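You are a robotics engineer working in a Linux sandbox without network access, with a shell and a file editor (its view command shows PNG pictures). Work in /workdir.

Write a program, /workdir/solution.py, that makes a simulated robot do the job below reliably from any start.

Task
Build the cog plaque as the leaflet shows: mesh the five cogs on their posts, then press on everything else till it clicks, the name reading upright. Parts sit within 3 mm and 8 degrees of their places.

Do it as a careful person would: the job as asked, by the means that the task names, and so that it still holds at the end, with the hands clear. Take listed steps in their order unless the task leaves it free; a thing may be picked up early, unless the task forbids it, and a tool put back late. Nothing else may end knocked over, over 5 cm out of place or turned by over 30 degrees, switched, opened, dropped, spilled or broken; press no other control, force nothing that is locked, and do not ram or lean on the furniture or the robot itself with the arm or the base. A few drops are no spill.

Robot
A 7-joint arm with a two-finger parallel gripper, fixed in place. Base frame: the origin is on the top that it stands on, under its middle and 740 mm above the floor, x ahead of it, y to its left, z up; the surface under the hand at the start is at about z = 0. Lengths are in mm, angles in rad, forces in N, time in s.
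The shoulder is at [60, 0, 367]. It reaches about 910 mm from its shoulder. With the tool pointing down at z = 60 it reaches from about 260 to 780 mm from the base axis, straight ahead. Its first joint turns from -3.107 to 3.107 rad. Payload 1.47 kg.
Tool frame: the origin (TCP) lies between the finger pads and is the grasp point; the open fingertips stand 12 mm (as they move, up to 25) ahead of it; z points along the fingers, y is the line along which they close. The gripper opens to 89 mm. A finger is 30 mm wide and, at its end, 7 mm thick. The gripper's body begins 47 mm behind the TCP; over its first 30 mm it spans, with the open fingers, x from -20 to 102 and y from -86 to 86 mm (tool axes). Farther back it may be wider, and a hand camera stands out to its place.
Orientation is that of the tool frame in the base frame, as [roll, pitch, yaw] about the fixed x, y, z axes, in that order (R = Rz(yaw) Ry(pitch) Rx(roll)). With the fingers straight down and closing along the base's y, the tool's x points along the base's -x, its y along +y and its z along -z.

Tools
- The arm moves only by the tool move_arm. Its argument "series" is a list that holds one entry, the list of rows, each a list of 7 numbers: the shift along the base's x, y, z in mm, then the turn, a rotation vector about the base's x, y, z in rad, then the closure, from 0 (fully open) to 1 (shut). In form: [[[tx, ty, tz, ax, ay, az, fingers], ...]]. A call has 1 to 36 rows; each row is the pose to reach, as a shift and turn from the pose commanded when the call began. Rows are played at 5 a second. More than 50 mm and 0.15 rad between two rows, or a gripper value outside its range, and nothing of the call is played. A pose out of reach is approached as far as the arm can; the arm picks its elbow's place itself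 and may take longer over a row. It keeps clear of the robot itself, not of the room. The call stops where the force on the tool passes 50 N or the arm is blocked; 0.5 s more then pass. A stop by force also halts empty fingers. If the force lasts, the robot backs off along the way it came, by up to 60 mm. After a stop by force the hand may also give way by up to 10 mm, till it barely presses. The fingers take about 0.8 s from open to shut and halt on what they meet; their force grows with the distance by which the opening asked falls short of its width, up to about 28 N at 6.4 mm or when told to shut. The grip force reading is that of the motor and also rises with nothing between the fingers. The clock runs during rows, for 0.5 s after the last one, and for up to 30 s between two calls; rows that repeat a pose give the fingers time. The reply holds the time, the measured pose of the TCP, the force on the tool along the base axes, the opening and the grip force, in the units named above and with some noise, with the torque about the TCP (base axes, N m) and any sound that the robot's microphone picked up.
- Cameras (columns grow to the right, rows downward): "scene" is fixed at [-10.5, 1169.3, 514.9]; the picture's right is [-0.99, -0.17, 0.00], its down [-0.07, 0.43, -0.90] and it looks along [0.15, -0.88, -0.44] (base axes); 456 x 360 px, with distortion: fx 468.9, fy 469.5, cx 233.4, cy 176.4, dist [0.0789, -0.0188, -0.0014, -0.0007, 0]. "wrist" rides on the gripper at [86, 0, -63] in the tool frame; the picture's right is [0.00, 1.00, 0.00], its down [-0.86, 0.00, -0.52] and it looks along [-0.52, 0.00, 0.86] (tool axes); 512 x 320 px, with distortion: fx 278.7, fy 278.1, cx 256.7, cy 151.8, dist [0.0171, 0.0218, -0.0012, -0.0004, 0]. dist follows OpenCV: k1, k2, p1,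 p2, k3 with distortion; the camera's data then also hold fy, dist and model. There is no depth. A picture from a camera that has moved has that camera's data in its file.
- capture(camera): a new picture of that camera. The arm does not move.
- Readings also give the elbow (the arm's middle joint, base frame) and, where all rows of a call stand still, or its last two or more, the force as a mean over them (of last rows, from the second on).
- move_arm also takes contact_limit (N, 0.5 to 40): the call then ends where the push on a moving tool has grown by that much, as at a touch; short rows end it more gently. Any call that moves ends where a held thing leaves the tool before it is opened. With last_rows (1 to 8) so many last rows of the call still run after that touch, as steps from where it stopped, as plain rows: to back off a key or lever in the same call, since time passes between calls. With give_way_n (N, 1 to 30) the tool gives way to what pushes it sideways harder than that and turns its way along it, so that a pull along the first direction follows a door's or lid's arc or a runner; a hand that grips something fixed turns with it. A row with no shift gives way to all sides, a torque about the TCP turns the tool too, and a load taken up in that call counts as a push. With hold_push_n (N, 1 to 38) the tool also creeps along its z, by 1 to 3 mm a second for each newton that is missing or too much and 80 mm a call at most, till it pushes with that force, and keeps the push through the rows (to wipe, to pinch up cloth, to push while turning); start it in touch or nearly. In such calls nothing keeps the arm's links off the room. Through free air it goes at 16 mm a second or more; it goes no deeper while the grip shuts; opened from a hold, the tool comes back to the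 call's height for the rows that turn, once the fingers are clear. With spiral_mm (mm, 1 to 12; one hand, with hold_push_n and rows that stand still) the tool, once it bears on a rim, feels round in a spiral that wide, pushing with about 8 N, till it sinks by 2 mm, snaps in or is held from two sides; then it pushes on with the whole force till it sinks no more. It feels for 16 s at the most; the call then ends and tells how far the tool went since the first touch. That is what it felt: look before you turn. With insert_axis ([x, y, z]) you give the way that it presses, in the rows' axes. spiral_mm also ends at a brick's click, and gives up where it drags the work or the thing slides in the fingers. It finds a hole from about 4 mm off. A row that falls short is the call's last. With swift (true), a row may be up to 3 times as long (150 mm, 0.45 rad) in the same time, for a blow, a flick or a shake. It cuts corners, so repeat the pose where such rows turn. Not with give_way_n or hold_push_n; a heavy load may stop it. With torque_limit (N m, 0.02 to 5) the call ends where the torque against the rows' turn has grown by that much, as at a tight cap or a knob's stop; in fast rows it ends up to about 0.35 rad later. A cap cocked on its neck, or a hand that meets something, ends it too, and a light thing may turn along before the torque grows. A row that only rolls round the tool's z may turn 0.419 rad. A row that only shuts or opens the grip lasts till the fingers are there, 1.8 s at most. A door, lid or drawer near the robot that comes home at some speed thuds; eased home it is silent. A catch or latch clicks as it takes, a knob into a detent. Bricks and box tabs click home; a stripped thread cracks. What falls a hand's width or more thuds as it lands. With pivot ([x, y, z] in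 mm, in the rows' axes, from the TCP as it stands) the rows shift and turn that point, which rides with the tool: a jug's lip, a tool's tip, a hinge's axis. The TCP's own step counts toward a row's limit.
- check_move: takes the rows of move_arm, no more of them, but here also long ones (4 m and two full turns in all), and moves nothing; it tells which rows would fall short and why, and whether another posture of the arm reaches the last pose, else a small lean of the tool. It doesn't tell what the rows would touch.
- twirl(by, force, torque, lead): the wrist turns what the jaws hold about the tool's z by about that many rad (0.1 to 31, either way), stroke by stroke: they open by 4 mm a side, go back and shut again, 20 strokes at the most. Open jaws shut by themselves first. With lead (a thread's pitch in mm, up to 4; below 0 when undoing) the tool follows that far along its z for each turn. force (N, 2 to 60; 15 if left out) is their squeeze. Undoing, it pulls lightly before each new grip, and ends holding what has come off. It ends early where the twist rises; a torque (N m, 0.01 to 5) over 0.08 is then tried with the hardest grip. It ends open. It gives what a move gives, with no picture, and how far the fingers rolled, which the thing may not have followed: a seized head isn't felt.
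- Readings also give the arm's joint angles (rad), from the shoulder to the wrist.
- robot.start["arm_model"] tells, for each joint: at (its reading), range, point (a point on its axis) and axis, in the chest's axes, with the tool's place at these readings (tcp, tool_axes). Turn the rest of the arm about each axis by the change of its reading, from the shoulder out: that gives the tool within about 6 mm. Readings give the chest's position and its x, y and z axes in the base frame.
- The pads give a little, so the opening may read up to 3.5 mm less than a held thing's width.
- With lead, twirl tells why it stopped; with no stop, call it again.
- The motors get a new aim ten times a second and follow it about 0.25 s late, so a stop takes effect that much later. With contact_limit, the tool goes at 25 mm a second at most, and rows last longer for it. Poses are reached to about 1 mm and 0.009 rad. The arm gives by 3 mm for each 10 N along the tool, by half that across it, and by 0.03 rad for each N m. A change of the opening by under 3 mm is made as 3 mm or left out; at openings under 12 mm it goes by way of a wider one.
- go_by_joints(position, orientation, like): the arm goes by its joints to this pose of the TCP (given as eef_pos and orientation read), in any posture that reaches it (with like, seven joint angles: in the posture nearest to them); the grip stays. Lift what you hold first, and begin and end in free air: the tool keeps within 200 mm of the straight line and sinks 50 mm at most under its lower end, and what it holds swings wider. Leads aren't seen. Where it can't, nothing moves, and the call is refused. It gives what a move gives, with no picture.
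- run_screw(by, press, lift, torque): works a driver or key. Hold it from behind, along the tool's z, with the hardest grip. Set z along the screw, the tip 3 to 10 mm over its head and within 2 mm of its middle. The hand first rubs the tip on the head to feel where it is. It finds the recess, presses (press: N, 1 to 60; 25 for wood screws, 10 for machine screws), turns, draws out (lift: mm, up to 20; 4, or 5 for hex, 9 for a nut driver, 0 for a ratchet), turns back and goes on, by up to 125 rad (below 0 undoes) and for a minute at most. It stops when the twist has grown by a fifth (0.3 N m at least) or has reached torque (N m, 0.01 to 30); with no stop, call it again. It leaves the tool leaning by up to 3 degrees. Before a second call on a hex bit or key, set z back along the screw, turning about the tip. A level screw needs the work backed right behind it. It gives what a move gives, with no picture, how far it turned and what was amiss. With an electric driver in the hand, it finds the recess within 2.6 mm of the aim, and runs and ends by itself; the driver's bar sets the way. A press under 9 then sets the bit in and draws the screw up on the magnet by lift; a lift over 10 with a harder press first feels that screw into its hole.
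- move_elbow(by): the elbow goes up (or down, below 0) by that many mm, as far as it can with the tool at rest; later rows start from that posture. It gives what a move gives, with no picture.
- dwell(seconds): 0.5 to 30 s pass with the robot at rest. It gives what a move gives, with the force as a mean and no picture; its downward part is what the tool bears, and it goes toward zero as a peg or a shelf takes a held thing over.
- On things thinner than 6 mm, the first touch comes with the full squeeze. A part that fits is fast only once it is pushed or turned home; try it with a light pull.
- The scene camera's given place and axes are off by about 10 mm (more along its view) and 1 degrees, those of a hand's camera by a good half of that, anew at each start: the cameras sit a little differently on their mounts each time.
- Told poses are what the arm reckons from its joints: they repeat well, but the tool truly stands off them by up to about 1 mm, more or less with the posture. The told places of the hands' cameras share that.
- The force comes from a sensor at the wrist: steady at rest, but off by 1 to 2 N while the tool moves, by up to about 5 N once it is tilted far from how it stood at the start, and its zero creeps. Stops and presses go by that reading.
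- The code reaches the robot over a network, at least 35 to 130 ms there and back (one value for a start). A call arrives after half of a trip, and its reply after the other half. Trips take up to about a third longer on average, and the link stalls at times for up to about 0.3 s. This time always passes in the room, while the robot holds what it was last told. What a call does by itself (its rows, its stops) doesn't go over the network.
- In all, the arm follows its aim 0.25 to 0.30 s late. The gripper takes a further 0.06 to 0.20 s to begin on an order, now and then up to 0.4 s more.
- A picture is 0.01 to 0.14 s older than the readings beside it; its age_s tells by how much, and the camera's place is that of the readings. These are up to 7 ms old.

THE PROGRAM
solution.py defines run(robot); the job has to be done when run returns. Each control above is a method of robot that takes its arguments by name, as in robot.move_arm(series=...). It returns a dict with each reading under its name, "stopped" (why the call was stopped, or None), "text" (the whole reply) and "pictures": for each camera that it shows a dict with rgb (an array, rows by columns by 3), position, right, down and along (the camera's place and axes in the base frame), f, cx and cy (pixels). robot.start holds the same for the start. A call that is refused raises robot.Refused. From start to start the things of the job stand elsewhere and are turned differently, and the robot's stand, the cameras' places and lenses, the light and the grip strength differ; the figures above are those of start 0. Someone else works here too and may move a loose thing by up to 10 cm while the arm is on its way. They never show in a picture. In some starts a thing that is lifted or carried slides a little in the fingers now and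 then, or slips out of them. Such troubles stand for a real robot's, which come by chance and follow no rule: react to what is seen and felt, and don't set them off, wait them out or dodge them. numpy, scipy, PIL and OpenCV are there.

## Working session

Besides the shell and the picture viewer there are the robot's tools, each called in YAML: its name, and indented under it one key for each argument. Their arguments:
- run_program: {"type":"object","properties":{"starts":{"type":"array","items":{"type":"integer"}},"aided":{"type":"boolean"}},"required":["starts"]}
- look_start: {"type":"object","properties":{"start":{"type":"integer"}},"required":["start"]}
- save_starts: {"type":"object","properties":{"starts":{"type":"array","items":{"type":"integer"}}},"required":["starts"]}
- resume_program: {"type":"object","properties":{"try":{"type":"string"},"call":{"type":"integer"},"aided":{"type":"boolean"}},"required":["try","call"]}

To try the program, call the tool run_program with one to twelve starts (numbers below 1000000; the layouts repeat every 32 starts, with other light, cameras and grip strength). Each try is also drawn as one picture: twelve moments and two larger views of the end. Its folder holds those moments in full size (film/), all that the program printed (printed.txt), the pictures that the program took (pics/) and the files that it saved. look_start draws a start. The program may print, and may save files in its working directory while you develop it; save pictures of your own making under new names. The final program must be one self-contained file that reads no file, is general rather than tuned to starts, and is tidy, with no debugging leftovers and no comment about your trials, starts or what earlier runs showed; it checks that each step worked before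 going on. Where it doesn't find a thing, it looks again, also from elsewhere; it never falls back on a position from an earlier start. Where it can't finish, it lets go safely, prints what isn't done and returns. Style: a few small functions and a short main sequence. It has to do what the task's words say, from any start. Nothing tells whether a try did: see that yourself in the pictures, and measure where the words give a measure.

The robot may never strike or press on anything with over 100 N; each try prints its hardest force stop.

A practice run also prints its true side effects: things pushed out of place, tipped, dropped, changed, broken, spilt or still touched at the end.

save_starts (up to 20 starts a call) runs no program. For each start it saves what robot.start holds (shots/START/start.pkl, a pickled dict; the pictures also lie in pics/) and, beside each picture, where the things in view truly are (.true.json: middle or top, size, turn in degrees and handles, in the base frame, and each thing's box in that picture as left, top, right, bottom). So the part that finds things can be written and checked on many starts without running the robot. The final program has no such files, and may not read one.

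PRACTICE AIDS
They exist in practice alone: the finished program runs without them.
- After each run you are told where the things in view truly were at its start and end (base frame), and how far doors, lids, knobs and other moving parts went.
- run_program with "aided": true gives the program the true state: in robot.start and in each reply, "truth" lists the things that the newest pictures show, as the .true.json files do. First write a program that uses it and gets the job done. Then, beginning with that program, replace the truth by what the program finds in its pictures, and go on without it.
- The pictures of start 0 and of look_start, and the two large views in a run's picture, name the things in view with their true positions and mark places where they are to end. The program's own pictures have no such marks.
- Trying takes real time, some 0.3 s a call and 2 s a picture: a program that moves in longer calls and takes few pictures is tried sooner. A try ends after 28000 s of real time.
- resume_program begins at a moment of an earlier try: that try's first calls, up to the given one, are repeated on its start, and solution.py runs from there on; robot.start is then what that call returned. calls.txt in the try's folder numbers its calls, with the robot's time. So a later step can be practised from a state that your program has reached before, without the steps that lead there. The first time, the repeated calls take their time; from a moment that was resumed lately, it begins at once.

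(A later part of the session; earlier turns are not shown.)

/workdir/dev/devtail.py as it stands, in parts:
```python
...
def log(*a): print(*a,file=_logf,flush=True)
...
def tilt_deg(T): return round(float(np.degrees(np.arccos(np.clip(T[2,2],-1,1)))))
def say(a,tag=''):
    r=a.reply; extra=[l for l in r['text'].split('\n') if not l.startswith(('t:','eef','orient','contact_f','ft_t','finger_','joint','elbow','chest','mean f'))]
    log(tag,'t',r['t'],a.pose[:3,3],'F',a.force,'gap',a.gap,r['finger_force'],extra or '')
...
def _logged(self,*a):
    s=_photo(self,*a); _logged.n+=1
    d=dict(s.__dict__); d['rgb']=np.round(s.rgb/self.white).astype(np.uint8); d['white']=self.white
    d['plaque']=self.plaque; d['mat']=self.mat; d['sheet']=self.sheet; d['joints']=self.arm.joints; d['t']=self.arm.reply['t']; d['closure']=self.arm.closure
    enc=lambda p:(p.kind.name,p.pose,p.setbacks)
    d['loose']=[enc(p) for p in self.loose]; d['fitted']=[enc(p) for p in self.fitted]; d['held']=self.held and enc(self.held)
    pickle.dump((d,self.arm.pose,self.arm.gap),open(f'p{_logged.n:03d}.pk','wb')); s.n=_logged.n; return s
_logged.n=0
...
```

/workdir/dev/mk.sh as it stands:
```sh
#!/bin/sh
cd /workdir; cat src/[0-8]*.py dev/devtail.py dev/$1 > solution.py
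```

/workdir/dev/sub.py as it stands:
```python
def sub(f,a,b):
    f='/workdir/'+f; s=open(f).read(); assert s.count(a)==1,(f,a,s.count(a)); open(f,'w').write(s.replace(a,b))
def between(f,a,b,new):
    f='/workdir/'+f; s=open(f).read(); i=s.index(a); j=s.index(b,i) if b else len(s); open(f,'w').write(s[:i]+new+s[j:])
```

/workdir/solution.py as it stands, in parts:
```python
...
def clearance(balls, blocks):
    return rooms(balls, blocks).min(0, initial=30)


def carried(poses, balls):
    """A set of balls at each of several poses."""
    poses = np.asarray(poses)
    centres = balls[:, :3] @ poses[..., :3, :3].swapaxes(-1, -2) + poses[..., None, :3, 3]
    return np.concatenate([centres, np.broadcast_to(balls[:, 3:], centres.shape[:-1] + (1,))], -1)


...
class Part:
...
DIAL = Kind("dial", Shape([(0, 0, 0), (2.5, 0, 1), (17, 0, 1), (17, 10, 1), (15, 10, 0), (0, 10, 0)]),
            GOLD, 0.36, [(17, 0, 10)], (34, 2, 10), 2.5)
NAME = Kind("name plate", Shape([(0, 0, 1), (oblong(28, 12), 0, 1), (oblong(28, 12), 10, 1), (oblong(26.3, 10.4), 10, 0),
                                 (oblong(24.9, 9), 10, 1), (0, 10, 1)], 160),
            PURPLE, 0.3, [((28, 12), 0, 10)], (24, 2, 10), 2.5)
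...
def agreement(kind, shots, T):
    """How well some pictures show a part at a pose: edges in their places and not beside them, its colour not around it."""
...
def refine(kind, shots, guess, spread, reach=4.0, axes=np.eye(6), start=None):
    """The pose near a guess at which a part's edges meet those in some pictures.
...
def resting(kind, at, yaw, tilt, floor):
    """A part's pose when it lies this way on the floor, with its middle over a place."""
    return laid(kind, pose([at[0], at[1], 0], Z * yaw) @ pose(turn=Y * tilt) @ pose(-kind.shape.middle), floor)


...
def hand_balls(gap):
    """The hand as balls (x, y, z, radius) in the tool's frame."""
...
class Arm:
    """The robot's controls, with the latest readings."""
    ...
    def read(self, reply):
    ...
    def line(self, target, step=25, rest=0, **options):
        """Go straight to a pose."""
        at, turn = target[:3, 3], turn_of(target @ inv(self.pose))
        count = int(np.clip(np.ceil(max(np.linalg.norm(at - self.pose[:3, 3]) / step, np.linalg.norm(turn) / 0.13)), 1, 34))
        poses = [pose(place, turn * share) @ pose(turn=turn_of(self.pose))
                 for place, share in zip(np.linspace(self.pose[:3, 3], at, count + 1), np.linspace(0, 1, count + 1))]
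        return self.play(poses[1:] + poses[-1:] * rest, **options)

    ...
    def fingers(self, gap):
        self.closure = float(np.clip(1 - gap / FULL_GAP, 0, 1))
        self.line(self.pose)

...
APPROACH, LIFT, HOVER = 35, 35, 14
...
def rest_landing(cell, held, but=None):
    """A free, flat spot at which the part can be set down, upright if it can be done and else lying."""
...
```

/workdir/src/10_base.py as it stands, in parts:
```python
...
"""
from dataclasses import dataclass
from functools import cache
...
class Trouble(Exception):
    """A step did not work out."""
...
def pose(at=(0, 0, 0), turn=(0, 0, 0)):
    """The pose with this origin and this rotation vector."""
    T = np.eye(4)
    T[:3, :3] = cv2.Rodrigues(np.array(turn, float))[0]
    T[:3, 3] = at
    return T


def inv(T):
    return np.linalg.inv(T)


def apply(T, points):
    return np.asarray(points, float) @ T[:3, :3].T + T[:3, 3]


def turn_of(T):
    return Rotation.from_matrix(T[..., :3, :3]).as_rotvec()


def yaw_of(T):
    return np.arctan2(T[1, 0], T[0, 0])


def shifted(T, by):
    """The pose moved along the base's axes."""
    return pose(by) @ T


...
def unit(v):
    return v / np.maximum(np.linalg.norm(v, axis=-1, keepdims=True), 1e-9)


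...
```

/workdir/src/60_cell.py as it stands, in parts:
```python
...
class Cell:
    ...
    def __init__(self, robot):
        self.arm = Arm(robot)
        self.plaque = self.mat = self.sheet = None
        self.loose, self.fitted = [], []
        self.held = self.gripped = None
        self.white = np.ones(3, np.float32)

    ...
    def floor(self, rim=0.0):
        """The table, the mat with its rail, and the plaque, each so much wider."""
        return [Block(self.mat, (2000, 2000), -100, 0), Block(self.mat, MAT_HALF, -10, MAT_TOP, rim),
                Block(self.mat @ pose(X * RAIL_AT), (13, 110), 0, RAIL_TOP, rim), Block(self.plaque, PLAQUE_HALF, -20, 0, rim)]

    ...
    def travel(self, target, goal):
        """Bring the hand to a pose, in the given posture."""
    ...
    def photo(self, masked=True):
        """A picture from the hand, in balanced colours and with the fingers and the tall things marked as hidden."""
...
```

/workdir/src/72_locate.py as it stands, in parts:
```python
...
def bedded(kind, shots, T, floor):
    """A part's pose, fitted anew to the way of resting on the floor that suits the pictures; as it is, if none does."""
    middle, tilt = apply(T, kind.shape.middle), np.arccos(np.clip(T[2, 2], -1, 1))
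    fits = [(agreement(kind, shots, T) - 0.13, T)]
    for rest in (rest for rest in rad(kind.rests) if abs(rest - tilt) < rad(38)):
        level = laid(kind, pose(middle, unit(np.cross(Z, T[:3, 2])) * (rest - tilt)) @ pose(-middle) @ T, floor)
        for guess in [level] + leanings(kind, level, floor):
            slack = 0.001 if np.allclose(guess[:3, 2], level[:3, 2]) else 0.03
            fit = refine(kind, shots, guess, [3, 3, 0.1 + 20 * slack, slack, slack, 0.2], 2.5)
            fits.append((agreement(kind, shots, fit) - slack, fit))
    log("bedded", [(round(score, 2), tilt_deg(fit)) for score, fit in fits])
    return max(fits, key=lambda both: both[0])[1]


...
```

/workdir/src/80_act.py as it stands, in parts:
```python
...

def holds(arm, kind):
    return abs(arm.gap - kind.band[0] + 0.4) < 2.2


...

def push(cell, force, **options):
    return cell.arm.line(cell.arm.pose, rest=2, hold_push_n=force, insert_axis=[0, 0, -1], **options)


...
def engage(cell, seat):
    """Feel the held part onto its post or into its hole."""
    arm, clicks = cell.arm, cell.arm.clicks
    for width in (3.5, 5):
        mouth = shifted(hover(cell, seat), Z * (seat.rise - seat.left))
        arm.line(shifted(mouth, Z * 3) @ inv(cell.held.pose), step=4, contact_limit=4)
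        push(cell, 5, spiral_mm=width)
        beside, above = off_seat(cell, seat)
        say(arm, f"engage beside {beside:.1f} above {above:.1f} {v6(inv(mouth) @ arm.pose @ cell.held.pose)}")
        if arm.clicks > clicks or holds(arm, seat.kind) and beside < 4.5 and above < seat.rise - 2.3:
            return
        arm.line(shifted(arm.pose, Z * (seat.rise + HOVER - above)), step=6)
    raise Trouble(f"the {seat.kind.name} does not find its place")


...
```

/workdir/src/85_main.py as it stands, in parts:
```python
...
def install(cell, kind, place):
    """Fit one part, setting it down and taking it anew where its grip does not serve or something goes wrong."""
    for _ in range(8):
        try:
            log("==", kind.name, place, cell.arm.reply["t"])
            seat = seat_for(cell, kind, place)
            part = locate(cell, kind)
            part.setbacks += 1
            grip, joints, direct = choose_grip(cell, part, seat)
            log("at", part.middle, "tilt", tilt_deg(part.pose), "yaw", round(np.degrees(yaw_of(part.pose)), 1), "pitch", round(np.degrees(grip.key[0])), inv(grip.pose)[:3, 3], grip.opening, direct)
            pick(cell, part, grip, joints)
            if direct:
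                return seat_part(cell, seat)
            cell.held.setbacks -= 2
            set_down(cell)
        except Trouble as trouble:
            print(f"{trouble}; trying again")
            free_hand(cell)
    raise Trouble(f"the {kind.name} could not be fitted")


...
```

```bash
cd /workdir; python3 - <<'E'
exec(open('/workdir/dev/sub.py').read())
between('src/80_act.py','def holds(','def push(','''def holds(arm, grip):
    return abs(arm.gap - grip.width + 0.4) < 2.2 if grip.firm else arm.gap > 8


def squeezed(kind, T, firm):
    """A part's pose in the tool's frame once the pads have centred it and, in a firm grip, set it square."""
    middle = apply(T, Z * np.mean(kind.band[1:]) if firm else kind.shape.middle)
    turn = np.cross(T[:3, 1] * np.sign(T[1, 1]), Y) if kind is NAME else np.cross(T[:3, 2], unit(T[:3, 2] * [1, 0, 1]))
    return pose(middle * [1, 0, 1], turn * firm) @ pose(-middle) @ T


def pick(cell, part, grip, joints):
    """Take a part, after a last look that it still lies there."""
    arm, kind = cell.arm, part.kind
    arm.fingers(grip.opening + 14)
    cell.travel(part.pose @ grip.pose @ pose(-Z * APPROACH), joints)
    shot = cell.photo()
    seen = refine(kind, [shot], part.pose, [2, 2, 0.2, 0.005, 0.005, 0.05], 3)
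    log("last look", shot.n, round(agreement(kind, [shot], seen), 2), seen[:3, 3] - part.pose[:3, 3], err(kind, seen))
    if agreement(kind, [shot], seen) < 0.7 * kind.least or np.linalg.norm(seen[:3, 3] - part.pose[:3, 3]) > 4:
        raise Trouble(f"the {kind.name} is no longer where it was seen")
    part.pose, T = seen, seen @ grip.pose
    arm.fingers(grip.opening)
    arm.line(T @ pose(-Z * 20))
    arm.line(T @ pose(-Z * 5), step=4, contact_limit=4)
    low = clearance(carried(T, hand_balls(grip.opening)[:28]), cell.floor()) < 1.2
    arm.line(T @ pose(Z * 2.5 * low), step=2, contact_limit=3)
    short = -(inv(T) @ arm.pose)[2, 3]
    if short < 2:
        arm.fingers(0)
    say(arm, f"short {short:.1f} shut")
    if short >= 2 or not holds(arm, grip):
        part.misses += (T,)
        arm.fingers(grip.opening)
        arm.line(T @ pose(-Z * APPROACH), step=12)
        raise Trouble(f"the fingers did not get round the {kind.name}")
    cell.loose.remove(part)
    cell.held = Part(kind, squeezed(kind, inv(arm.pose) @ part.pose, grip.firm), part.setbacks)
    cell.grip = replace(grip, pose=inv(cell.held.pose))
    arm.line(shifted(arm.pose, Z * LIFT), step=12)
    if not holds(arm, grip):
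        raise Trouble(f"the {kind.name} has slipped out")


def check_hold(cell):
    """Measure how the part sits between the fingers. Returns the picture."""
    arm, held = cell.arm, cell.held
    shot = cell.photo()
    if not holds(arm, cell.grip):
        raise Trouble(f"the {held.kind.name} has slipped out")
    T = arm.pose @ inv(cell.grip.pose)
    across, sight = arm.pose[:3, 1], unit(apply(T, held.kind.shape.middle) - shot.eye)
    axes = block_diag(*(np.c_[np.cross(across, way), across, way] for way in (sight, T[:3, 2])))
    seen = refine(held.kind, [shot], T, [2, 1.2, 0.1, 0.01, 0.03, 0.06], 3, axes)
    score = agreement(held.kind, [shot], seen)
    log("in hand", shot.n, f"{score:.2f}", (seen[:3, 3] - T[:3, 3]) @ axes[:3, :3], np.degrees(turn_of(seen @ inv(T))) @ axes[3:, 3:], err(held.kind, seen))
    if score > 0.6 * held.kind.least:
        held.pose = inv(arm.pose) @ seen
    return shot


def let_go(cell):
    """Open the fingers a little and lift them off the part. Returns the part."""
    arm, part = cell.arm, cell.held
    part.pose, cell.held = arm.pose @ part.pose, None
    arm.fingers(arm.gap + 6.4)
    arm.line(shifted(arm.pose, Z * 45), step=12)
    return part


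def set_down(cell):
    """Put the held part on a free spot of the mat."""
    arm = cell.arm
    found = rest_landing(cell, cell.held, cell.grip)
    if found is None:
        raise Trouble(f"there is no place to set the {cell.held.kind.name} down")
    end, joints = found
    cell.travel(shifted(end, Z * 30) @ inv(cell.held.pose), joints)
    if cell.grip.firm:
        check_hold(cell)
    arm.line(shifted(end, Z * 14) @ inv(cell.held.pose))
    arm.line(shifted(end, -Z * 6) @ inv(cell.held.pose), step=2, contact_limit=3)
    say(arm, f"set down {(arm.pose @ cell.held.pose)[2, 3] - end[2, 3]:.1f}")
    cell.loose.append(let_go(cell))


def free_hand(cell):
    """Empty the hand after a step that went wrong."""
    arm, part = cell.arm, cell.held
    if part is None:
        return
    if arm.gap > 3:
        try:
            return set_down(cell)
        except Trouble:
            if arm.gap > 3:
                arm.line(shifted(arm.pose, -Z * arm.pose[2, 3]), step=5, contact_limit=3)
    part = let_go(cell)
    part.pose = resting(part.kind, part.middle, 0, 0, cell.floor())
    cell.loose.append(part)


''')
sub('src/80_act.py','holds(arm, seat.kind) and beside','holds(arm, cell.grip) and beside')
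sub('src/60_cell.py','self.held = self.gripped = None','self.held = self.grip = None')
sub('src/10_base.py','import dataclass','import dataclass, replace')
sub('src/85_main.py','for _ in range(8):','for _ in range(10):')
sub('src/85_main.py','''"pitch", round(np.degrees(grip.key[0])), inv(grip.pose)[:3, 3], grip.opening, direct)''','''"key", np.degrees(grip.key), inv(grip.pose)[:3, 3], round(grip.width), round(grip.opening), "direct" if direct else "stage" if grip.firm else "loose", err(kind, part.pose))''')
sub('src/72_locate.py','''    log("bedded", [(round(score, 2), tilt_deg(fit)) for score, fit in fits])\n''','''    log("bedded", [(round(float(score), 2), tilt_deg(fit)) for score, fit in fits])\n''')
s=open('dev/devtail.py').read()
s=s.replace("pickle.dump((d,","d['truth']=TRUTH[0]\n    pickle.dump((d,")
s+='''
TRUTH=[[]]
class _Spy:
    def __init__(self,robot): self.r=robot
    def __getattr__(self,n): return getattr(self.r,n)
    def capture(self,**k):
        r=self.r.capture(**k); t=r.get('truth') or []; TRUTH[0]=t['things'] if isinstance(t,dict) else t; return r
_ai=Arm.__init__
def _ainit(self,robot): _ai(self,_Spy(robot))
Arm.__init__=_ainit
def err(kind,T):
    ts=[t for t in TRUTH[0] if kind.name in t['name']]
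    if not ts: return ''
    m=apply(T,kind.shape.middle); t=min(ts,key=lambda t:np.linalg.norm(m-t['centre']))
    return f"err {m-t['centre']} tilt {tilt_deg(T)}/{t['tilt']}"+(f" yaw {np.degrees(yaw_of(T)):.0f}/{t['yaw']:.0f}" if kind.teeth or kind in (DIAL,NAME) else '')
'''
open('dev/devtail.py','w').write(s)
E
sh dev/mk.sh none.py; python3 -c "
import ast;ast.parse(open('/workdir/solution.py').read())"
```

```text
(no output)
```

run_program:
  starts: [33,34,35,36,37,40,41,43,44,45,49,51]
  aided: true

```text
start 33: the program ran to its end; ended at 1194 s after 733 calls; force stops 0; side effects: none; picture: runs/025_start33/film.png
truly, at the start (base frame, mm): brass cog middle [359.0, 467.0, 15.0], turned 158.0 degrees; steel cog middle [274.0, 593.0, 15.0], turned 150.0 degrees; copper cog middle [357.0, 660.0, 14.0], turned -110.0 degrees; teal cog middle [257.0, 465.0, 15.0], turned -21.0 degrees; iron cog middle [183.0, 603.0, 15.0], turned 28.0 degrees; pink rose cap middle [50.0, 434.0, 9.0], turned 6.0 degrees; pink rose cap middle [380.0, 66.0, 15.0], turned 68.0 degrees; pink rose cap middle [188.0, 530.0, 15.0], turned 127.0 degrees; pink rose cap middle [292.0, 16.0, 15.0], turned 31.0 degrees; pink rose cap middle [134.0, 409.0, 9.0], turned -5.0 degrees; pearl pin middle [303.0, -45.0, 13.0], turned 113.0 degrees; crank knob middle [253.0, 42.0, 12.0], turned -147.0 degrees; clock dial middle [304.0, 90.0, 11.0], turned -90.0 degrees; name plate middle [107.0, 246.0, 5.0], turned 15.0 degrees; cog plaque leaflet middle [543.0, 256.0, 133.0], turned -85.0 degrees; slate plaque middle [279.0, 275.0, 27.0], turned -90.0 degrees
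truly, at the end (base frame, mm): brass cog middle [287.0, 342.0, 33.0], turned -75.0 degrees; steel cog middle [311.0, 299.0, 33.0], turned -153.0 degrees; copper cog middle [283.0, 268.0, 33.0], turned 176.0 degrees; teal cog middle [309.0, 232.0, 33.0], turned -29.0 degrees; iron cog middle [287.0, 197.0, 33.0], turned -57.0 degrees; pink rose cap middle [283.0, 268.0, 51.0], turned -141.0 degrees; pink rose cap middle [309.0, 233.0, 51.0], turned 0.0 degrees; pink rose cap middle [311.0, 298.0, 51.0], turned 163.0 degrees; pink rose cap middle [286.0, 342.0, 51.0], turned 51.0 degrees; pink rose cap middle [287.0, 197.0, 51.0], turned -117.0 degrees; pearl pin middle [349.0, 390.0, 23.0], turned 102.0 degrees; pearl pin middle [348.0, 158.0, 23.0], turned 10.0 degrees; pearl pin middle [208.0, 159.0, 23.0], turned -61.0 degrees; pearl pin middle [209.0, 391.0, 23.0], turned 159.0 degrees; crank knob middle [292.0, 319.0, 48.0], turned 114.0 degrees; clock dial middle [226.0, 211.0, 25.0], turned -91.0 degrees
the move was stopped: stopped in row 18: the held thing left the tool; the commanded pose is now the measured one; trying again

start 34: the program ran to its end; ended at 1020 s after 610 calls; force stops 0; side effects: none; picture: runs/025_start34/film.png
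truly, at the start (base frame, mm): brass cog middle [637.0, -354.0, 15.0], turned 88.0 degrees; steel cog middle [819.0, -286.0, 12.0], turned 68.0 degrees; copper cog middle [792.0, -388.0, 15.0], turned -79.0 degrees; teal cog middle [615.0, -257.0, 15.0], turned -111.0 degrees; iron cog middle [757.0, -158.0, 15.0], turned 49.0 degrees; pink rose cap middle [561.0, -77.0, 9.0], turned -132.0 degrees; pink rose cap middle [343.0, -395.0, 15.0], turned -24.0 degrees; pink rose cap middle [500.0, -157.0, 15.0], turned 163.0 degrees; pink rose cap middle [122.0, -388.0, 15.0], turned -159.0 degrees; pink rose cap middle [458.0, -156.0, 15.0], turned -11.0 degrees; pearl pin middle [104.0, -465.0, 8.0], turned 45.0 degrees; pearl pin middle [158.0, -293.0, 13.0], turned -69.0 degrees; clock dial middle [204.0, -281.0, 11.0], turned 72.0 degrees; name plate middle [378.0, -133.0, 9.0], turned -104.0 degrees; slate plaque middle [425.0, -279.0, 27.0], turned 180.0 degrees; cog project board middle [425.0, -279.0, 9.0], turned 180.0 degrees
truly, at the end (base frame, mm): brass cog middle [491.0, -287.0, 33.0], turned -175.0 degrees; steel cog middle [449.0, -311.0, 33.0], turned 66.0 degrees; copper cog middle [418.0, -284.0, 33.0], turned -95.0 degrees; teal cog middle [382.0, -309.0, 33.0], turned -136.0 degrees; iron cog middle [347.0, -287.0, 33.0], turned 163.0 degrees; pink rose cap middle [346.0, -287.0, 51.0], turned 79.0 degrees; pink rose cap middle [491.0, -287.0, 51.0], turned -32.0 degrees; pink rose cap middle [382.0, -309.0, 51.0], turned 26.0 degrees; pink rose cap middle [418.0, -284.0, 51.0], turned -160.0 degrees; pink rose cap middle [449.0, -311.0, 51.0], turned -80.0 degrees; pearl pin middle [541.0, -209.0, 23.0], turned 66.0 degrees; pearl pin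 middle [309.0, -208.0, 23.0], turned 63.0 degrees; pearl pin middle [308.0, -348.0, 23.0], turned 166.0 degrees; pearl pin middle [540.0, -349.0, 23.0], turned 31.0 degrees; crank knob middle [468.0, -289.0, 48.0], turned 48.0 degrees; clock dial middle [360.0, -226.0, 25.0], turned 179.0 degrees

start 35: the program ran to its end; ended at 1771 s after 1340 calls; force stops 0; side effects: none; picture: runs/025_start35/film.png
truly, at the start (base frame, mm): brass cog middle [525.0, -349.0, 15.0], turned 180.0 degrees; steel cog middle [666.0, -144.0, 13.0], turned 40.0 degrees; copper cog middle [619.0, -406.0, 15.0], turned 13.0 degrees; teal cog middle [515.0, -257.0, 15.0], turned -111.0 degrees; iron cog middle [708.0, -257.0, 14.0], turned 27.0 degrees; pink rose cap middle [431.0, -106.0, 9.0], turned 22.0 degrees; pink rose cap middle [123.0, -379.0, 15.0], turned -123.0 degrees; pink rose cap middle [595.0, -215.0, 15.0], turned -73.0 degrees; pink rose cap middle [40.0, -343.0, 15.0], turned -15.0 degrees; pink rose cap middle [243.0, -104.0, 9.0], turned -166.0 degrees; pearl pin middle [4.0, -217.0, 13.0], turned -29.0 degrees; pearl pin middle [82.0, -311.0, 13.0], turned 95.0 degrees; pearl pin middle [44.0, -385.0, 13.0], turned 46.0 degrees; crank knob middle [25.0, -294.0, 12.0], turned 88.0 degrees; clock dial middle [156.0, -300.0, 11.0], turned 114.0 degrees; name plate middle [104.0, -218.0, 11.0], turned 154.0 degrees
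truly, at the end (base frame, mm): brass cog middle [391.0, -286.0, 33.0], turned -179.0 degrees; steel cog middle [349.0, -311.0, 33.0], turned 73.0 degrees; copper cog middle [318.0, -283.0, 33.0], turned -57.0 degrees; teal cog middle [282.0, -309.0, 33.0], turned -70.0 degrees; iron cog middle [247.0, -288.0, 33.0], turned -15.0 degrees; pink rose cap middle [348.0, -311.0, 51.0], turned 87.0 degrees; pink rose cap middle [392.0, -286.0, 51.0], turned -103.0 degrees; pink rose cap middle [283.0, -310.0, 51.0], turned -122.0 degrees; pink rose cap middle [318.0, -283.0, 51.0], turned -3.0 degrees; pink rose cap middle [247.0, -287.0, 51.0], turned 74.0 degrees; pearl pin middle [521.0, -203.0, 14.0], turned -41.0 degrees; pearl pin middle [440.0, -208.0, 24.0], turned 61.0 degrees; pearl pin middle [82.0, -311.0, 14.0], turned 95.0 degrees; pearl pin middle [45.0, -385.0, 14.0], turned 46.0 degrees; crank knob middle [25.0, -295.0, 12.0], turned 91.0 degrees; clock dial middle [260.0, -227.0, 25.0], turned -59.0 degrees
ain
the fingers did not get round the crank knob; trying again
the fingers did not get round the crank knob; trying again
the fingers did not get round the crank knob; trying again
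the fingers did not get round the crank knob; trying again
the fingers did not get round the crank knob; trying again
the fingers did not get round the crank knob; trying again
the fingers did not get round the crank knob; trying again
GAVE UP the crank knob could not be fitted
the fingers did not get round the pearl pin; trying again
the fingers did not get round the pearl pin; trying again
the fingers did not get round the pearl pin; trying again
the fingers did not get round the pearl pin; trying again
the fingers did not get round the pearl pin; trying again
the fingers did not get round the pearl pin; trying again
the fingers did not get round the pearl pin; trying again
the fingers did not get round the pearl pin; trying again
the fingers did not get round the pearl pin; trying again
the fingers did not get round the pearl pin; trying again
the fingers did not get round the pearl pin; trying again
the fingers did not get round the pearl pin; trying again
the fingers did not get round the pearl pin; trying again
GAVE UP the pearl pin could not be fitted
the fingers did not get round the pearl pin; trying again
the fingers did not get round the pearl pin; trying again
the fingers did not get round the pearl pin; trying again
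the fingers did not get round the pearl pin; trying again
the fingers did not get round the pearl pin; trying again
the fingers did not get round the pearl pin; trying again
the fingers did not get round the pearl pin; trying again
the fingers did not get round the pearl pin; trying again
the fingers did not get round the pearl pin; trying again
the fingers did not get round the pearl pin; trying again
GAVE UP the pearl pin could not be fitted
the fingers did not get round the pearl pin; trying again
the fingers did not get round the pearl pin; trying again
the fingers did not get round the pearl pin; trying again
the fingers did not get round the pearl pin; trying again
the fingers did not get round the pearl pin; trying again
the fingers did not get round the pearl pin; trying again
the fingers did not get round the pearl pin; trying again
the fingers did not get round the pearl pin; trying again
the fingers did not get round the pearl pin; trying again
the fingers did not get round the pearl pin; trying again
GAVE UP the pearl pin could not be fitted

start 36: the program ran to its end; ended at 1147 s after 672 calls; force stops 0; side effects: none; picture: runs/025_start36/film.png
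truly, at the start (base frame, mm): brass cog middle [349.0, 525.0, 15.0], turned -90.0 degrees; steel cog middle [325.0, 718.0, 12.0], turned 22.0 degrees; copper cog middle [291.0, 621.0, 15.0], turned -29.0 degrees; teal cog middle [275.0, 511.0, 15.0], turned 177.0 degrees; iron cog middle [191.0, 703.0, 15.0], turned 121.0 degrees; pink rose cap middle [122.0, 378.0, 9.0], turned 54.0 degrees; pink rose cap middle [379.0, 150.0, 15.0], turned -90.0 degrees; pink rose cap middle [137.0, 504.0, 12.0], turned -7.0 degrees; pink rose cap middle [393.0, 62.0, 15.0], turned -6.0 degrees; pink rose cap middle [70.0, 442.0, 9.0], turned 175.0 degrees; pearl pin middle [345.0, 31.0, 13.0], turned 136.0 degrees; pearl pin middle [263.0, 22.0, 13.0], turned 41.0 degrees; pearl pin middle [320.0, -63.0, 8.0], turned -35.0 degrees; pearl pin middle [407.0, -69.0, 7.0], turned 52.0 degrees; crank knob middle [345.0, -77.0, 6.0], turned -74.0 degrees; clock dial middle [304.0, 140.0, 11.0], turned -90.0 degrees
truly, at the end (base frame, mm): brass cog middle [287.0, 392.0, 33.0], turned -90.0 degrees; steel cog middle [311.0, 349.0, 33.0], turned 57.0 degrees; copper cog middle [283.0, 318.0, 33.0], turned -113.0 degrees; teal cog middle [310.0, 283.0, 33.0], turned 162.0 degrees; iron cog middle [287.0, 248.0, 33.0], turned -162.0 degrees; pink rose cap middle [287.0, 392.0, 51.0], turned -38.0 degrees; pink rose cap middle [311.0, 350.0, 51.0], turned -15.0 degrees; pink rose cap middle [288.0, 248.0, 51.0], turned -146.0 degrees; pink rose cap middle [283.0, 319.0, 51.0], turned 116.0 degrees; pink rose cap middle [309.0, 283.0, 51.0], turned 136.0 degrees; pearl pin middle [349.0, 441.0, 23.0], turned 174.0 degrees; pearl pin middle [209.0, 442.0, 23.0], turned 166.0 degrees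; pearl pin middle [208.0, 210.0, 23.0], turned -106.0 degrees; pearl pin middle [348.0, 209.0, 23.0], turned -29.0 degrees; crank knob middle [287.0, 368.0, 48.0], turned -151.0 degrees; clock dial middle [226.0, 261.0, 25.0], turned -87.0 degrees
the iron cog has slipped out; trying again
the move was stopped: the held thing left the tool; the commanded pose is now the measured one; trying again

start 37: the program ran to its end; ended at 1340 s after 847 calls; force stops 0; side effects: none; picture: runs/025_start37/film.png
truly, at the start (base frame, mm): brass cog middle [349.0, 575.0, 15.0], turned -90.0 degrees; steel cog middle [345.0, 749.0, 15.0], turned 76.0 degrees; copper cog middle [264.0, 649.0, 15.0], turned 168.0 degrees; teal cog middle [257.0, 565.0, 15.0], turned -21.0 degrees; iron cog middle [146.0, 748.0, 14.0], turned 144.0 degrees; pink rose cap middle [101.0, 431.0, 9.0], turned -118.0 degrees; pink rose cap middle [391.0, 274.0, 15.0], turned -173.0 degrees; pink rose cap middle [152.0, 673.0, 15.0], turned -148.0 degrees; pink rose cap middle [265.0, -18.0, 9.0], turned 100.0 degrees; pink rose cap middle [6.0, 536.0, 9.0], turned -48.0 degrees; pearl pin middle [418.0, 6.0, 7.0], turned -40.0 degrees; pearl pin middle [327.0, 106.0, 13.0], turned 178.0 degrees; pearl pin middle [337.0, 64.0, 13.0], turned 144.0 degrees; pearl pin middle [421.0, 144.0, 7.0], turned 107.0 degrees; crank knob middle [311.0, -8.0, 10.0], turned -97.0 degrees; clock dial middle [369.0, 194.0, 11.0], turned -31.0 degrees
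truly, at the end (base frame, mm): brass cog middle [288.0, 442.0, 33.0], turned -79.0 degrees; steel cog middle [312.0, 399.0, 33.0], turned -38.0 degrees; copper cog middle [284.0, 369.0, 33.0], turned 86.0 degrees; teal cog middle [309.0, 333.0, 33.0], turned -57.0 degrees; iron cog middle [287.0, 298.0, 33.0], turned 88.0 degrees; pink rose cap middle [309.0, 332.0, 51.0], turned 172.0 degrees; pink rose cap middle [311.0, 399.0, 51.0], turned 140.0 degrees; pink rose cap middle [284.0, 369.0, 51.0], turned -93.0 degrees; pink rose cap middle [288.0, 441.0, 51.0], turned -106.0 degrees; pink rose cap middle [287.0, 297.0, 51.0], turned -144.0 degrees; pearl pin middle [348.0, 258.0, 23.0], turned -49.0 degrees; pearl pin middle [350.0, 490.0, 23.0], turned 122.0 degrees; pearl pin middle [210.0, 492.0, 23.0], turned -154.0 degrees; pearl pin middle [208.0, 260.0, 23.0], turned -94.0 degrees; crank knob middle [292.0, 419.0, 48.0], turned 128.0 degrees; clock dial middle [226.0, 312.0, 25.0], turned -91.0 degrees
the pearl pin does not click; trying again
the pearl pin does not find its place; trying again
the pearl pin does not find its place; trying again
the pearl pin does not find its place; trying again
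the pearl pin does not find its place; trying again

start 40: the program ran to its end; ended at 2729 s after 1733 calls; force stops 0; side effects: none; picture: runs/025_start40/film.png
truly, at the start (base frame, mm): brass cog middle [625.0, -349.0, 15.0], turned -180.0 degrees; steel cog middle [804.0, -304.0, 15.0], turned -43.0 degrees; copper cog middle [745.0, -415.0, 14.0], turned 155.0 degrees; teal cog middle [631.0, -254.0, 15.0], turned 105.0 degrees; iron cog middle [818.0, -220.0, 13.0], turned 77.0 degrees; pink rose cap middle [533.0, -94.0, 9.0], turned -129.0 degrees; pink rose cap middle [430.0, -392.0, 15.0], turned 177.0 degrees; pink rose cap middle [602.0, -26.0, 9.0], turned -121.0 degrees; pink rose cap middle [177.0, -407.0, 15.0], turned -83.0 degrees; pink rose cap middle [650.0, -140.0, 12.0], turned -5.0 degrees; pearl pin middle [52.0, -419.0, 7.0], turned 16.0 degrees; pearl pin middle [4.0, -255.0, 8.0], turned 28.0 degrees; pearl pin middle [26.0, -380.0, 7.0], turned -155.0 degrees; clock dial middle [213.0, -294.0, 11.0], turned -137.0 degrees; name plate middle [381.0, -153.0, 11.0], turned -21.0 degrees; slate plaque middle [425.0, -279.0, 27.0], turned -180.0 degrees
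truly, at the end (base frame, mm): brass cog middle [492.0, -287.0, 33.0], turned 122.0 degrees; steel cog middle [449.0, -311.0, 33.0], turned 162.0 degrees; copper cog middle [418.0, -284.0, 33.0], turned 148.0 degrees; teal cog middle [383.0, -310.0, 33.0], turned 85.0 degrees; iron cog middle [347.0, -288.0, 33.0], turned -141.0 degrees; pink rose cap middle [449.0, -312.0, 51.0], turned 132.0 degrees; pink rose cap middle [430.0, -392.0, 15.0], turned 176.0 degrees; pink rose cap middle [418.0, -284.0, 51.0], turned 154.0 degrees; pink rose cap middle [492.0, -288.0, 51.0], turned -146.0 degrees; pink rose cap middle [383.0, -310.0, 51.0], turned -179.0 degrees; pearl pin middle [541.0, -209.0, 23.0], turned 104.0 degrees; pearl pin middle [309.0, -208.0, 24.0], turned 111.0 degrees; pearl pin middle [541.0, -349.0, 23.0], turned 121.0 degrees; pearl pin middle [309.0, -349.0, 23.0], turned -14.0 degrees; crank knob middle [479.0, -267.0, 48.0], turned -138.0 degrees; clock dial middle [361.0, -227.0, 25.0], turned -180.0 degrees
the brass cog has slipped out; trying again
the copper cog has slipped out; trying again
there is no place to set the crank knob down; trying again
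the crank knob does not stand in its place; trying again
the crank knob does not click; trying again
no rose cap is found; trying again
no rose cap is found; trying again
no rose cap is found; trying again
no rose cap is found; trying again
no rose cap is found; trying again
no rose cap is found; trying again
no rose cap is found; trying again
no rose cap is found; trying again
no rose cap is found; trying again
no rose cap is found; trying again
GAVE UP the rose cap could not be fitted

start 41: the program ran to its end; ended at 1361 s after 880 calls; force stops 0; side effects: none; picture: runs/025_start41/film.png
truly, at the start (base frame, mm): brass cog middle [625.0, -349.0, 15.0], turned 180.0 degrees; steel cog middle [678.0, -270.0, 15.0], turned 116.0 degrees; copper cog middle [809.0, -177.0, 14.0], turned 87.0 degrees; teal cog middle [615.0, -257.0, 15.0], turned -111.0 degrees; iron cog middle [777.0, -264.0, 15.0], turned 126.0 degrees; pink rose cap middle [689.0, -213.0, 15.0], turned 177.0 degrees; pink rose cap middle [230.0, -371.0, 15.0], turned 126.0 degrees; pink rose cap middle [543.0, -67.0, 9.0], turned 9.0 degrees; pink rose cap middle [128.0, -306.0, 15.0], turned 95.0 degrees; pink rose cap middle [639.0, -41.0, 9.0], turned 97.0 degrees; pearl pin middle [109.0, -213.0, 13.0], turned 100.0 degrees; pearl pin middle [30.0, -265.0, 7.0], turned -88.0 degrees; pearl pin middle [182.0, -451.0, 7.0], turned -170.0 degrees; pearl pin middle [103.0, -383.0, 13.0], turned -91.0 degrees; crank knob middle [197.0, -433.0, 6.0], turned 85.0 degrees; clock dial middle [233.0, -314.0, 11.0], turned -152.0 degrees
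truly, at the end (base frame, mm): brass cog middle [492.0, -287.0, 33.0], turned -178.0 degrees; steel cog middle [449.0, -311.0, 33.0], turned 112.0 degrees; copper cog middle [419.0, -284.0, 33.0], turned -143.0 degrees; teal cog middle [383.0, -310.0, 33.0], turned -34.0 degrees; iron cog middle [348.0, -288.0, 33.0], turned 99.0 degrees; pink rose cap middle [419.0, -284.0, 51.0], turned -177.0 degrees; pink rose cap middle [492.0, -288.0, 51.0], turned -172.0 degrees; pink rose cap middle [383.0, -310.0, 51.0], turned -158.0 degrees; pink rose cap middle [449.0, -312.0, 51.0], turned -172.0 degrees; pink rose cap middle [348.0, -287.0, 51.0], turned 43.0 degrees; pearl pin middle [309.0, -209.0, 23.0], turned -33.0 degrees; pearl pin middle [541.0, -210.0, 23.0], turned 81.0 degrees; pearl pin middle [541.0, -350.0, 23.0], turned -31.0 degrees; pearl pin middle [309.0, -349.0, 23.0], turned 166.0 degrees; crank knob middle [469.0, -288.0, 48.0], turned -142.0 degrees; clock dial middle [361.0, -227.0, 25.0], turned 176.0 degrees
the pearl pin does not click; trying again
the pearl pin does not find its place; trying again
the pearl pin does not find its place; trying again
the pearl pin does not find its place; trying again
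GAVE UP the pearl pin could not be fitted

start 43: the program ran to its end; ended at 1133 s after 700 calls; force stops 0; side effects: none; picture: runs/025_start43/film.png
truly, at the start (base frame, mm): brass cog middle [349.0, 525.0, 15.0], turned -90.0 degrees; steel cog middle [415.0, 599.0, 13.0], turned 101.0 degrees; copper cog middle [330.0, 712.0, 13.0], turned -149.0 degrees; teal cog middle [257.0, 515.0, 15.0], turned -21.0 degrees; iron cog middle [194.0, 713.0, 13.0], turned -113.0 degrees; pink rose cap middle [101.0, 395.0, 9.0], turned 98.0 degrees; pink rose cap middle [398.0, 239.0, 15.0], turned 137.0 degrees; pink rose cap middle [171.0, 608.0, 15.0], turned 95.0 degrees; pink rose cap middle [285.0, 17.0, 15.0], turned -12.0 degrees; pink rose cap middle [28.0, 436.0, 9.0], turned 54.0 degrees; pearl pin middle [294.0, 62.0, 13.0], turned 178.0 degrees; pearl pin middle [388.0, 28.0, 13.0], turned 41.0 degrees; crank knob middle [431.0, 53.0, 6.0], turned 89.0 degrees; clock dial middle [338.0, 142.0, 11.0], turned -70.0 degrees; name plate middle [227.0, 160.0, 11.0], turned 15.0 degrees; cog plaque leaflet middle [548.0, 343.0, 133.0], turned -93.0 degrees
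truly, at the end (base frame, mm): brass cog middle [287.0, 392.0, 33.0], turned -150.0 degrees; steel cog middle [311.0, 349.0, 33.0], turned 43.0 degrees; copper cog middle [284.0, 319.0, 33.0], turned 129.0 degrees; teal cog middle [310.0, 283.0, 33.0], turned -63.0 degrees; iron cog middle [288.0, 248.0, 33.0], turned 26.0 degrees; pink rose cap middle [286.0, 392.0, 51.0], turned 80.0 degrees; pink rose cap middle [310.0, 283.0, 51.0], turned -102.0 degrees; pink rose cap middle [311.0, 350.0, 51.0], turned 71.0 degrees; pink rose cap middle [284.0, 319.0, 51.0], turned -45.0 degrees; pink rose cap middle [289.0, 248.0, 51.0], turned -87.0 degrees; pearl pin middle [349.0, 441.0, 23.0], turned 83.0 degrees; pearl pin middle [209.0, 441.0, 24.0], turned -158.0 degrees; pearl pin middle [209.0, 209.0, 23.0], turned -42.0 degrees; pearl pin middle [349.0, 209.0, 23.0], turned -103.0 degrees; crank knob middle [267.0, 380.0, 48.0], turned 45.0 degrees; clock dial middle [227.0, 261.0, 25.0], turned -90.0 degrees
the crank knob does not click; trying again

start 44: the program ran to its end; ended at 1274 s after 804 calls; force stops 0; side effects: none; picture: runs/025_start44/film.png
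truly, at the start (base frame, mm): brass cog middle [689.0, 195.0, 15.0], turned -135.0 degrees; steel cog middle [723.0, 324.0, 15.0], turned -27.0 degrees; copper cog middle [767.0, 258.0, 15.0], turned -89.0 degrees; teal cog middle [610.0, 235.0, 15.0], turned 159.0 degrees; iron cog middle [683.0, 455.0, 15.0], turned 56.0 degrees; pink rose cap middle [646.0, 310.0, 15.0], turned -103.0 degrees; pink rose cap middle [530.0, -41.0, 15.0], turned 62.0 degrees; pink rose cap middle [446.0, 322.0, 9.0], turned 149.0 degrees; pink rose cap middle [386.0, -211.0, 9.0], turned 168.0 degrees; pink rose cap middle [538.0, 344.0, 9.0], turned 140.0 degrees; pearl pin middle [301.0, -275.0, 7.0], turned -171.0 degrees; pearl pin middle [329.0, -152.0, 13.0], turned 128.0 degrees; pearl pin middle [347.0, -194.0, 13.0], turned -149.0 degrees; clock dial middle [361.0, -76.0, 11.0], turned 2.0 degrees; name plate middle [277.0, -51.0, 11.0], turned 170.0 degrees; slate plaque middle [498.0, 103.0, 27.0], turned -135.0 degrees
truly, at the end (base frame, mm): brass cog middle [549.0, 144.0, 33.0], turned 173.0 degrees; steel cog middle [536.0, 97.0, 33.0], turned 58.0 degrees; copper cog middle [495.0, 96.0, 33.0], turned 130.0 degrees; teal cog middle [488.0, 51.0, 33.0], turned 137.0 degrees; iron cog middle [448.0, 42.0, 33.0], turned -145.0 degrees; pink rose cap middle [495.0, 95.0, 51.0], turned 148.0 degrees; pink rose cap middle [536.0, 97.0, 51.0], turned 168.0 degrees; pink rose cap middle [488.0, 51.0, 51.0], turned 99.0 degrees; pink rose cap middle [550.0, 144.0, 51.0], turned -146.0 degrees; pink rose cap middle [447.0, 43.0, 51.0], turned 45.0 degrees; pearl pin middle [628.0, 135.0, 23.0], turned 121.0 degrees; pearl pin middle [463.0, -28.0, 23.0], turned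 116.0 degrees; pearl pin middle [529.0, 234.0, 23.0], turned 116.0 degrees; pearl pin middle [365.0, 71.0, 23.0], turned -148.0 degrees; crank knob middle [526.0, 147.0, 48.0], turned 143.0 degrees; clock dial middle [414.0, 95.0, 25.0], turned -135.0 degrees
the fingers did not get round the brass cog; trying again
the crank knob does not click; trying again
the crank knob does not click; trying again

start 45: the program ran to its end; ended at 1040 s after 629 calls; force stops 0; side effects: none; picture: runs/025_start45/film.png
truly, at the start (base frame, mm): brass cog middle [689.0, 195.0, 15.0], turned -135.0 degrees; steel cog middle [752.0, 369.0, 15.0], turned -135.0 degrees; copper cog middle [851.0, 263.0, 13.0], turned -35.0 degrees; teal cog middle [617.0, 253.0, 15.0], turned -66.0 degrees; iron cog middle [688.0, 305.0, 15.0], turned -44.0 degrees; pink rose cap middle [474.0, 334.0, 9.0], turned -47.0 degrees; pink rose cap middle [483.0, -86.0, 15.0], turned -150.0 degrees; pink rose cap middle [407.0, 262.0, 9.0], turned 21.0 degrees; pink rose cap middle [358.0, -235.0, 12.0], turned 77.0 degrees; pink rose cap middle [481.0, 261.0, 15.0], turned 72.0 degrees; pearl pin middle [300.0, -139.0, 13.0], turned 23.0 degrees; pearl pin middle [438.0, -184.0, 9.0], turned 41.0 degrees; pearl pin middle [391.0, -129.0, 13.0], turned 66.0 degrees; pearl pin middle [341.0, -120.0, 13.0], turned 27.0 degrees; crank knob middle [264.0, -110.0, 12.0], turned -134.0 degrees; clock dial middle [411.0, -50.0, 11.0], turned 112.0 degrees
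truly, at the end (base frame, mm): brass cog middle [551.0, 145.0, 33.0], turned -133.0 degrees; steel cog middle [538.0, 98.0, 33.0], turned -131.0 degrees; copper cog middle [497.0, 96.0, 33.0], turned 4.0 degrees; teal cog middle [489.0, 52.0, 33.0], turned -106.0 degrees; iron cog middle [449.0, 42.0, 33.0], turned -121.0 degrees; pink rose cap middle [450.0, 43.0, 51.0], turned -72.0 degrees; pink rose cap middle [497.0, 96.0, 51.0], turned -55.0 degrees; pink rose cap middle [551.0, 145.0, 51.0], turned -80.0 degrees; pink rose cap middle [490.0, 51.0, 51.0], turned 180.0 degrees; pink rose cap middle [537.0, 98.0, 51.0], turned 99.0 degrees; pearl pin middle [465.0, -28.0, 23.0], turned 174.0 degrees; pearl pin middle [366.0, 71.0, 23.0], turned 159.0 degrees; pearl pin middle [531.0, 235.0, 24.0], turned 149.0 degrees; pearl pin middle [629.0, 136.0, 23.0], turned 117.0 degrees; crank knob middle [535.0, 128.0, 48.0], turned 162.0 degrees; clock dial middle [416.0, 95.0, 25.0], turned -135.0 degrees

start 49: the program ran to its end; ended at 2458 s after 1555 calls; force stops 0; side effects: none; picture: runs/025_start49/film.png
truly, at the start (base frame, mm): brass cog middle [689.0, 195.0, 15.0], turned -135.0 degrees; steel cog middle [766.0, 394.0, 12.0], turned 52.0 degrees; copper cog middle [841.0, 266.0, 15.0], turned -166.0 degrees; teal cog middle [617.0, 253.0, 15.0], turned -66.0 degrees; iron cog middle [696.0, 433.0, 15.0], turned 61.0 degrees; pink rose cap middle [366.0, 215.0, 9.0], turned 75.0 degrees; pink rose cap middle [577.0, 10.0, 15.0], turned -137.0 degrees; pink rose cap middle [633.0, 370.0, 15.0], turned -107.0 degrees; pink rose cap middle [213.0, -162.0, 13.0], turned 17.0 degrees; pink rose cap middle [407.0, 236.0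, 9.0], turned -131.0 degrees; pearl pin middle [336.0, -188.0, 13.0], turned -170.0 degrees; pearl pin middle [330.0, -128.0, 13.0], turned 178.0 degrees; pearl pin middle [338.0, -236.0, 13.0], turned 125.0 degrees; pearl pin middle [231.0, -84.0, 13.0], turned 55.0 degrees; crank knob middle [287.0, -92.0, 12.0], turned -163.0 degrees; clock dial middle [348.0, -33.0, 11.0], turned -45.0 degrees
truly, at the end (base frame, mm): brass cog middle [551.0, 144.0, 33.0], turned -134.0 degrees; steel cog middle [538.0, 97.0, 33.0], turned 79.0 degrees; copper cog middle [496.0, 95.0, 33.0], turned -176.0 degrees; teal cog middle [490.0, 51.0, 33.0], turned 80.0 degrees; iron cog middle [449.0, 42.0, 33.0], turned -127.0 degrees; pink rose cap middle [538.0, 97.0, 51.0], turned -7.0 degrees; pink rose cap middle [577.0, 10.0, 15.0], turned -137.0 degrees; pink rose cap middle [496.0, 95.0, 51.0], turned 125.0 degrees; pink rose cap middle [551.0, 143.0, 51.0], turned -166.0 degrees; pink rose cap middle [489.0, 51.0, 51.0], turned 144.0 degrees; pearl pin middle [531.0, 234.0, 23.0], turned 156.0 degrees; pearl pin middle [367.0, 71.0, 24.0], turned -133.0 degrees; pearl pin middle [465.0, -29.0, 23.0], turned -147.0 degrees; pearl pin middle [630.0, 135.0, 24.0], turned 81.0 degrees; crank knob middle [535.0, 127.0, 48.0], turned 177.0 degrees; clock dial middle [416.0, 95.0, 25.0], turned -135.0 degrees
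no rose cap is found; trying again
no rose cap is found; trying again
no rose cap is found; trying again
no rose cap is found; trying again
no rose cap is found; trying again
no rose cap is found; trying again
no rose cap is found; trying again
no rose cap is found; trying again
no rose cap is found; trying again
no rose cap is found; trying again
GAVE UP the rose cap could not be fitted
the pearl pin does not click; trying again

start 51: the program ran to its end; ended at 1088 s after 635 calls; force stops 0; side effects: none; picture: runs/025_start51/film.png
truly, at the start (base frame, mm): brass cog middle [349.0, 525.0, 15.0], turned -90.0 degrees; steel cog middle [181.0, 688.0, 15.0], turned -89.0 degrees; copper cog middle [413.0, 657.0, 14.0], turned 126.0 degrees; teal cog middle [257.0, 515.0, 15.0], turned -21.0 degrees; iron cog middle [273.0, 718.0, 12.0], turned -21.0 degrees; pink rose cap middle [201.0, 557.0, 15.0], turned -90.0 degrees; pink rose cap middle [302.0, 114.0, 15.0], turned 155.0 degrees; pink rose cap middle [131.0, 545.0, 10.0], turned -73.0 degrees; pink rose cap middle [381.0, 63.0, 15.0], turned -7.0 degrees; pink rose cap middle [111.0, 486.0, 9.0], turned 162.0 degrees; pearl pin middle [227.0, 9.0, 13.0], turned 4.0 degrees; pearl pin middle [268.0, 39.0, 13.0], turned 164.0 degrees; pearl pin middle [342.0, 80.0, 14.0], turned -33.0 degrees; crank knob middle [236.0, -52.0, 12.0], turned -95.0 degrees; clock dial middle [284.0, 164.0, 11.0], turned 89.0 degrees; name plate middle [147.0, 375.0, 11.0], turned 81.0 degrees
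truly, at the end (base frame, mm): brass cog middle [287.0, 391.0, 33.0], turned -92.0 degrees; steel cog middle [312.0, 349.0, 33.0], turned -77.0 degrees; copper cog middle [283.0, 318.0, 33.0], turned 106.0 degrees; teal cog middle [310.0, 282.0, 33.0], turned -20.0 degrees; iron cog middle [287.0, 247.0, 33.0], turned -89.0 degrees; pink rose cap middle [309.0, 282.0, 51.0], turned 172.0 degrees; pink rose cap middle [311.0, 348.0, 51.0], turned 131.0 degrees; pink rose cap middle [287.0, 391.0, 51.0], turned 92.0 degrees; pink rose cap middle [283.0, 319.0, 51.0], turned 3.0 degrees; pink rose cap middle [288.0, 247.0, 51.0], turned -133.0 degrees; pearl pin middle [349.0, 440.0, 23.0], turned 172.0 degrees; pearl pin middle [208.0, 209.0, 23.0], turned -89.0 degrees; pearl pin middle [209.0, 441.0, 23.0], turned -179.0 degrees; pearl pin middle [348.0, 208.0, 24.0], turned -116.0 degrees; crank knob middle [286.0, 368.0, 48.0], turned -177.0 degrees; clock dial middle [226.0, 261.0, 25.0], turned -90.0 degrees
```

```bash
cd /workdir; cat > dev/fin.py <<'E'
import cv2,glob,sys,numpy as np
ims=[]
for d in sorted(glob.glob(f'/workdir/runs/{sys.argv[1]}_*'),key=lambda d:int(d.split('start')[1])):
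    im=cv2.imread(d+'/final.png')
    im=np.zeros((320,512,3),np.uint8) if im is None else im
    im=np.ascontiguousarray(im[10:290,40:472]); cv2.putText(im,d.split('/')[-1],(4,14),0,.5,(0,255,255)); ims.append(im)
while len(ims)%4: ims.append(ims[0]*0)
cv2.imwrite('/workdir/pics/fin.png',np.vstack([np.hstack(ims[i:i+4]) for i in range(0,len(ims),4)]))
E
python3 dev/fin.py 025; cat > dev/sec.sh <<'E'
#!/bin/sh
# sec.sh run pattern [nth] : the log sections whose header matches
awk -v p="$2" '/^==/{on=($0~p)} on' /workdir/runs/$1/log.txt | sed 's/np.float64//g;s/array//g;s/  */ /g;s/; the commanded pose is now the measured one//' | grep -v '^bedded\|^bore' | cut -c1-${3:-210}
E
chmod +x dev/sec.sh; dev/sec.sh 025_start35 knob | head -24; dev/sec.sh 025_start35 dial
```

```text
== crank knob (-67.5, 8.5) 285.2
crank 43 [ 1.7 0.7 1.5 0.3 -0. 0.4]
examine 45 [(0.85), (0.63)] tilt 93
at [ 26.4 -293.5 11.1] tilt 90 yaw -93.6 key [ 84. -228.6] [-34.8 -0. 23.8] 13 25 direct err [ 1.4 0.5 -0.9] tilt 90/89
last look 49 0.59 [-0.5 -1.6 -0.1] err [ 0.9 -0.6 -1. ] tilt 90/89
short 2.4 shut t 323.4 [ 45.2 -295.6 33.4] F [0.4 0.2 0.2] gap 25.2 0.1 ["stopped in row 3: the force on the tool changed by as much as was asked; the commanded pose now lies on the row's line, as far along as 
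!! the fingers did not get round the crank knob; trying again
== crank knob (-67.5, 8.5) 325.4
crank 50 [ 0.4 -0.4 0.4 0.1 0. 0.1]
examine 52 [(0.9), (0.58)] tilt 92
at [ 26. -294.6 11.1] tilt 90 yaw 85.9 key [ 84. -228.6] [-34.8 0. 23.8] 13 25 direct err [ 1. 0.4 -0.9] tilt 90/88
last look 56 0.59 [-0.6 -1.5 -0.1] err [ 0.4 -0.8 -1. ] tilt 90/88
short 2.5 shut t 364.2 [ 44.8 -296.3 33.5] F [-0.3 0.4 0.6] gap 25.2 0.1 ["stopped in row 3: the force on the tool changed by as much as was asked; the commanded pose now lies on the row's line, as far along as
!! the fingers did not get round the crank knob; trying again
== crank knob (-67.5, 8.5) 366.1
crank 57 [ 0.4 -0.3 0.5 0.1 0.1 0. ]
examine 59 [(0.86), (0.61)] tilt 93
at [ 26. -294.5 11.1] tilt 90 yaw 85.7 key [ 78. -169.6] [-34.3 -0. 28.4] 13 25 direct err [ 1. 0.5 -0.9] tilt 90/88
last look 63 0.54 [-0.3 -1.7 -0.1] err [ 0.7 -0.7 -1. ] tilt 90/88
short 2.9 shut t 405.2 [ 48.4 -297.5 34.4] F [-0.4 0.1 0.3] gap 25.2 0.8 ["stopped in row 3: the force on the tool changed by as much as was asked; the commanded pose now lies on the row's line, as far along as
!! the fingers did not get round the crank knob; trying again
== crank knob (-67.5, 8.5) 407.1
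crank 64 [ 0.4 -0.3 0.5 0.1 0. 0. ]
examine 66 [(0.86), (0.62)] tilt 93
== dial (64.2, -52) 1666.9
examine 240 [(0.56), (0.37)] tilt 1
at [ 157.1 -299.1 9.6] tilt 0 yaw -5.4 key [ 0. -157.] [ 0. -0. 27.] 34 46 direct err [ 1.1 0.9 -1.4] tilt 0/0 yaw -5/114
last look 242 0.5 [-0.6 -0.9 -0. ] err [ 0.5 0. -1.4] tilt 0/0 yaw -6/114
short 0.2 shut t 1690.8 [ 156.8 -299.6 31.8] F [-0.9 -0.5 0.2] gap 34.0 28.2 
in hand 243 0.53 [-0.2 -0.1 -0. ] [-0.1 0.3 0.2] err [ 1.4 0.1 -1.6] tilt 0/1 yaw -179/-59
marks [0.7 0.2 0.1 0.4]
engage beside 0.3 above 1.4 [-0.1 0.3 -4.6 -0.2 0.2 0.3] t 1706.8 [ 261.5 -227. 47.1] F [-1.2 -0.4 4.1] gap 34.0 28.3 ['the tool went since the first touch: [-0.6, -0.5, 0.3]', 'stopped in row 3: it sank and be
push 12 t 1707.9 [ 261.9 -226.8 45.7] F [-1.8 2.7 9.3] gap 34.0 27.3 ['heard: snap']
```

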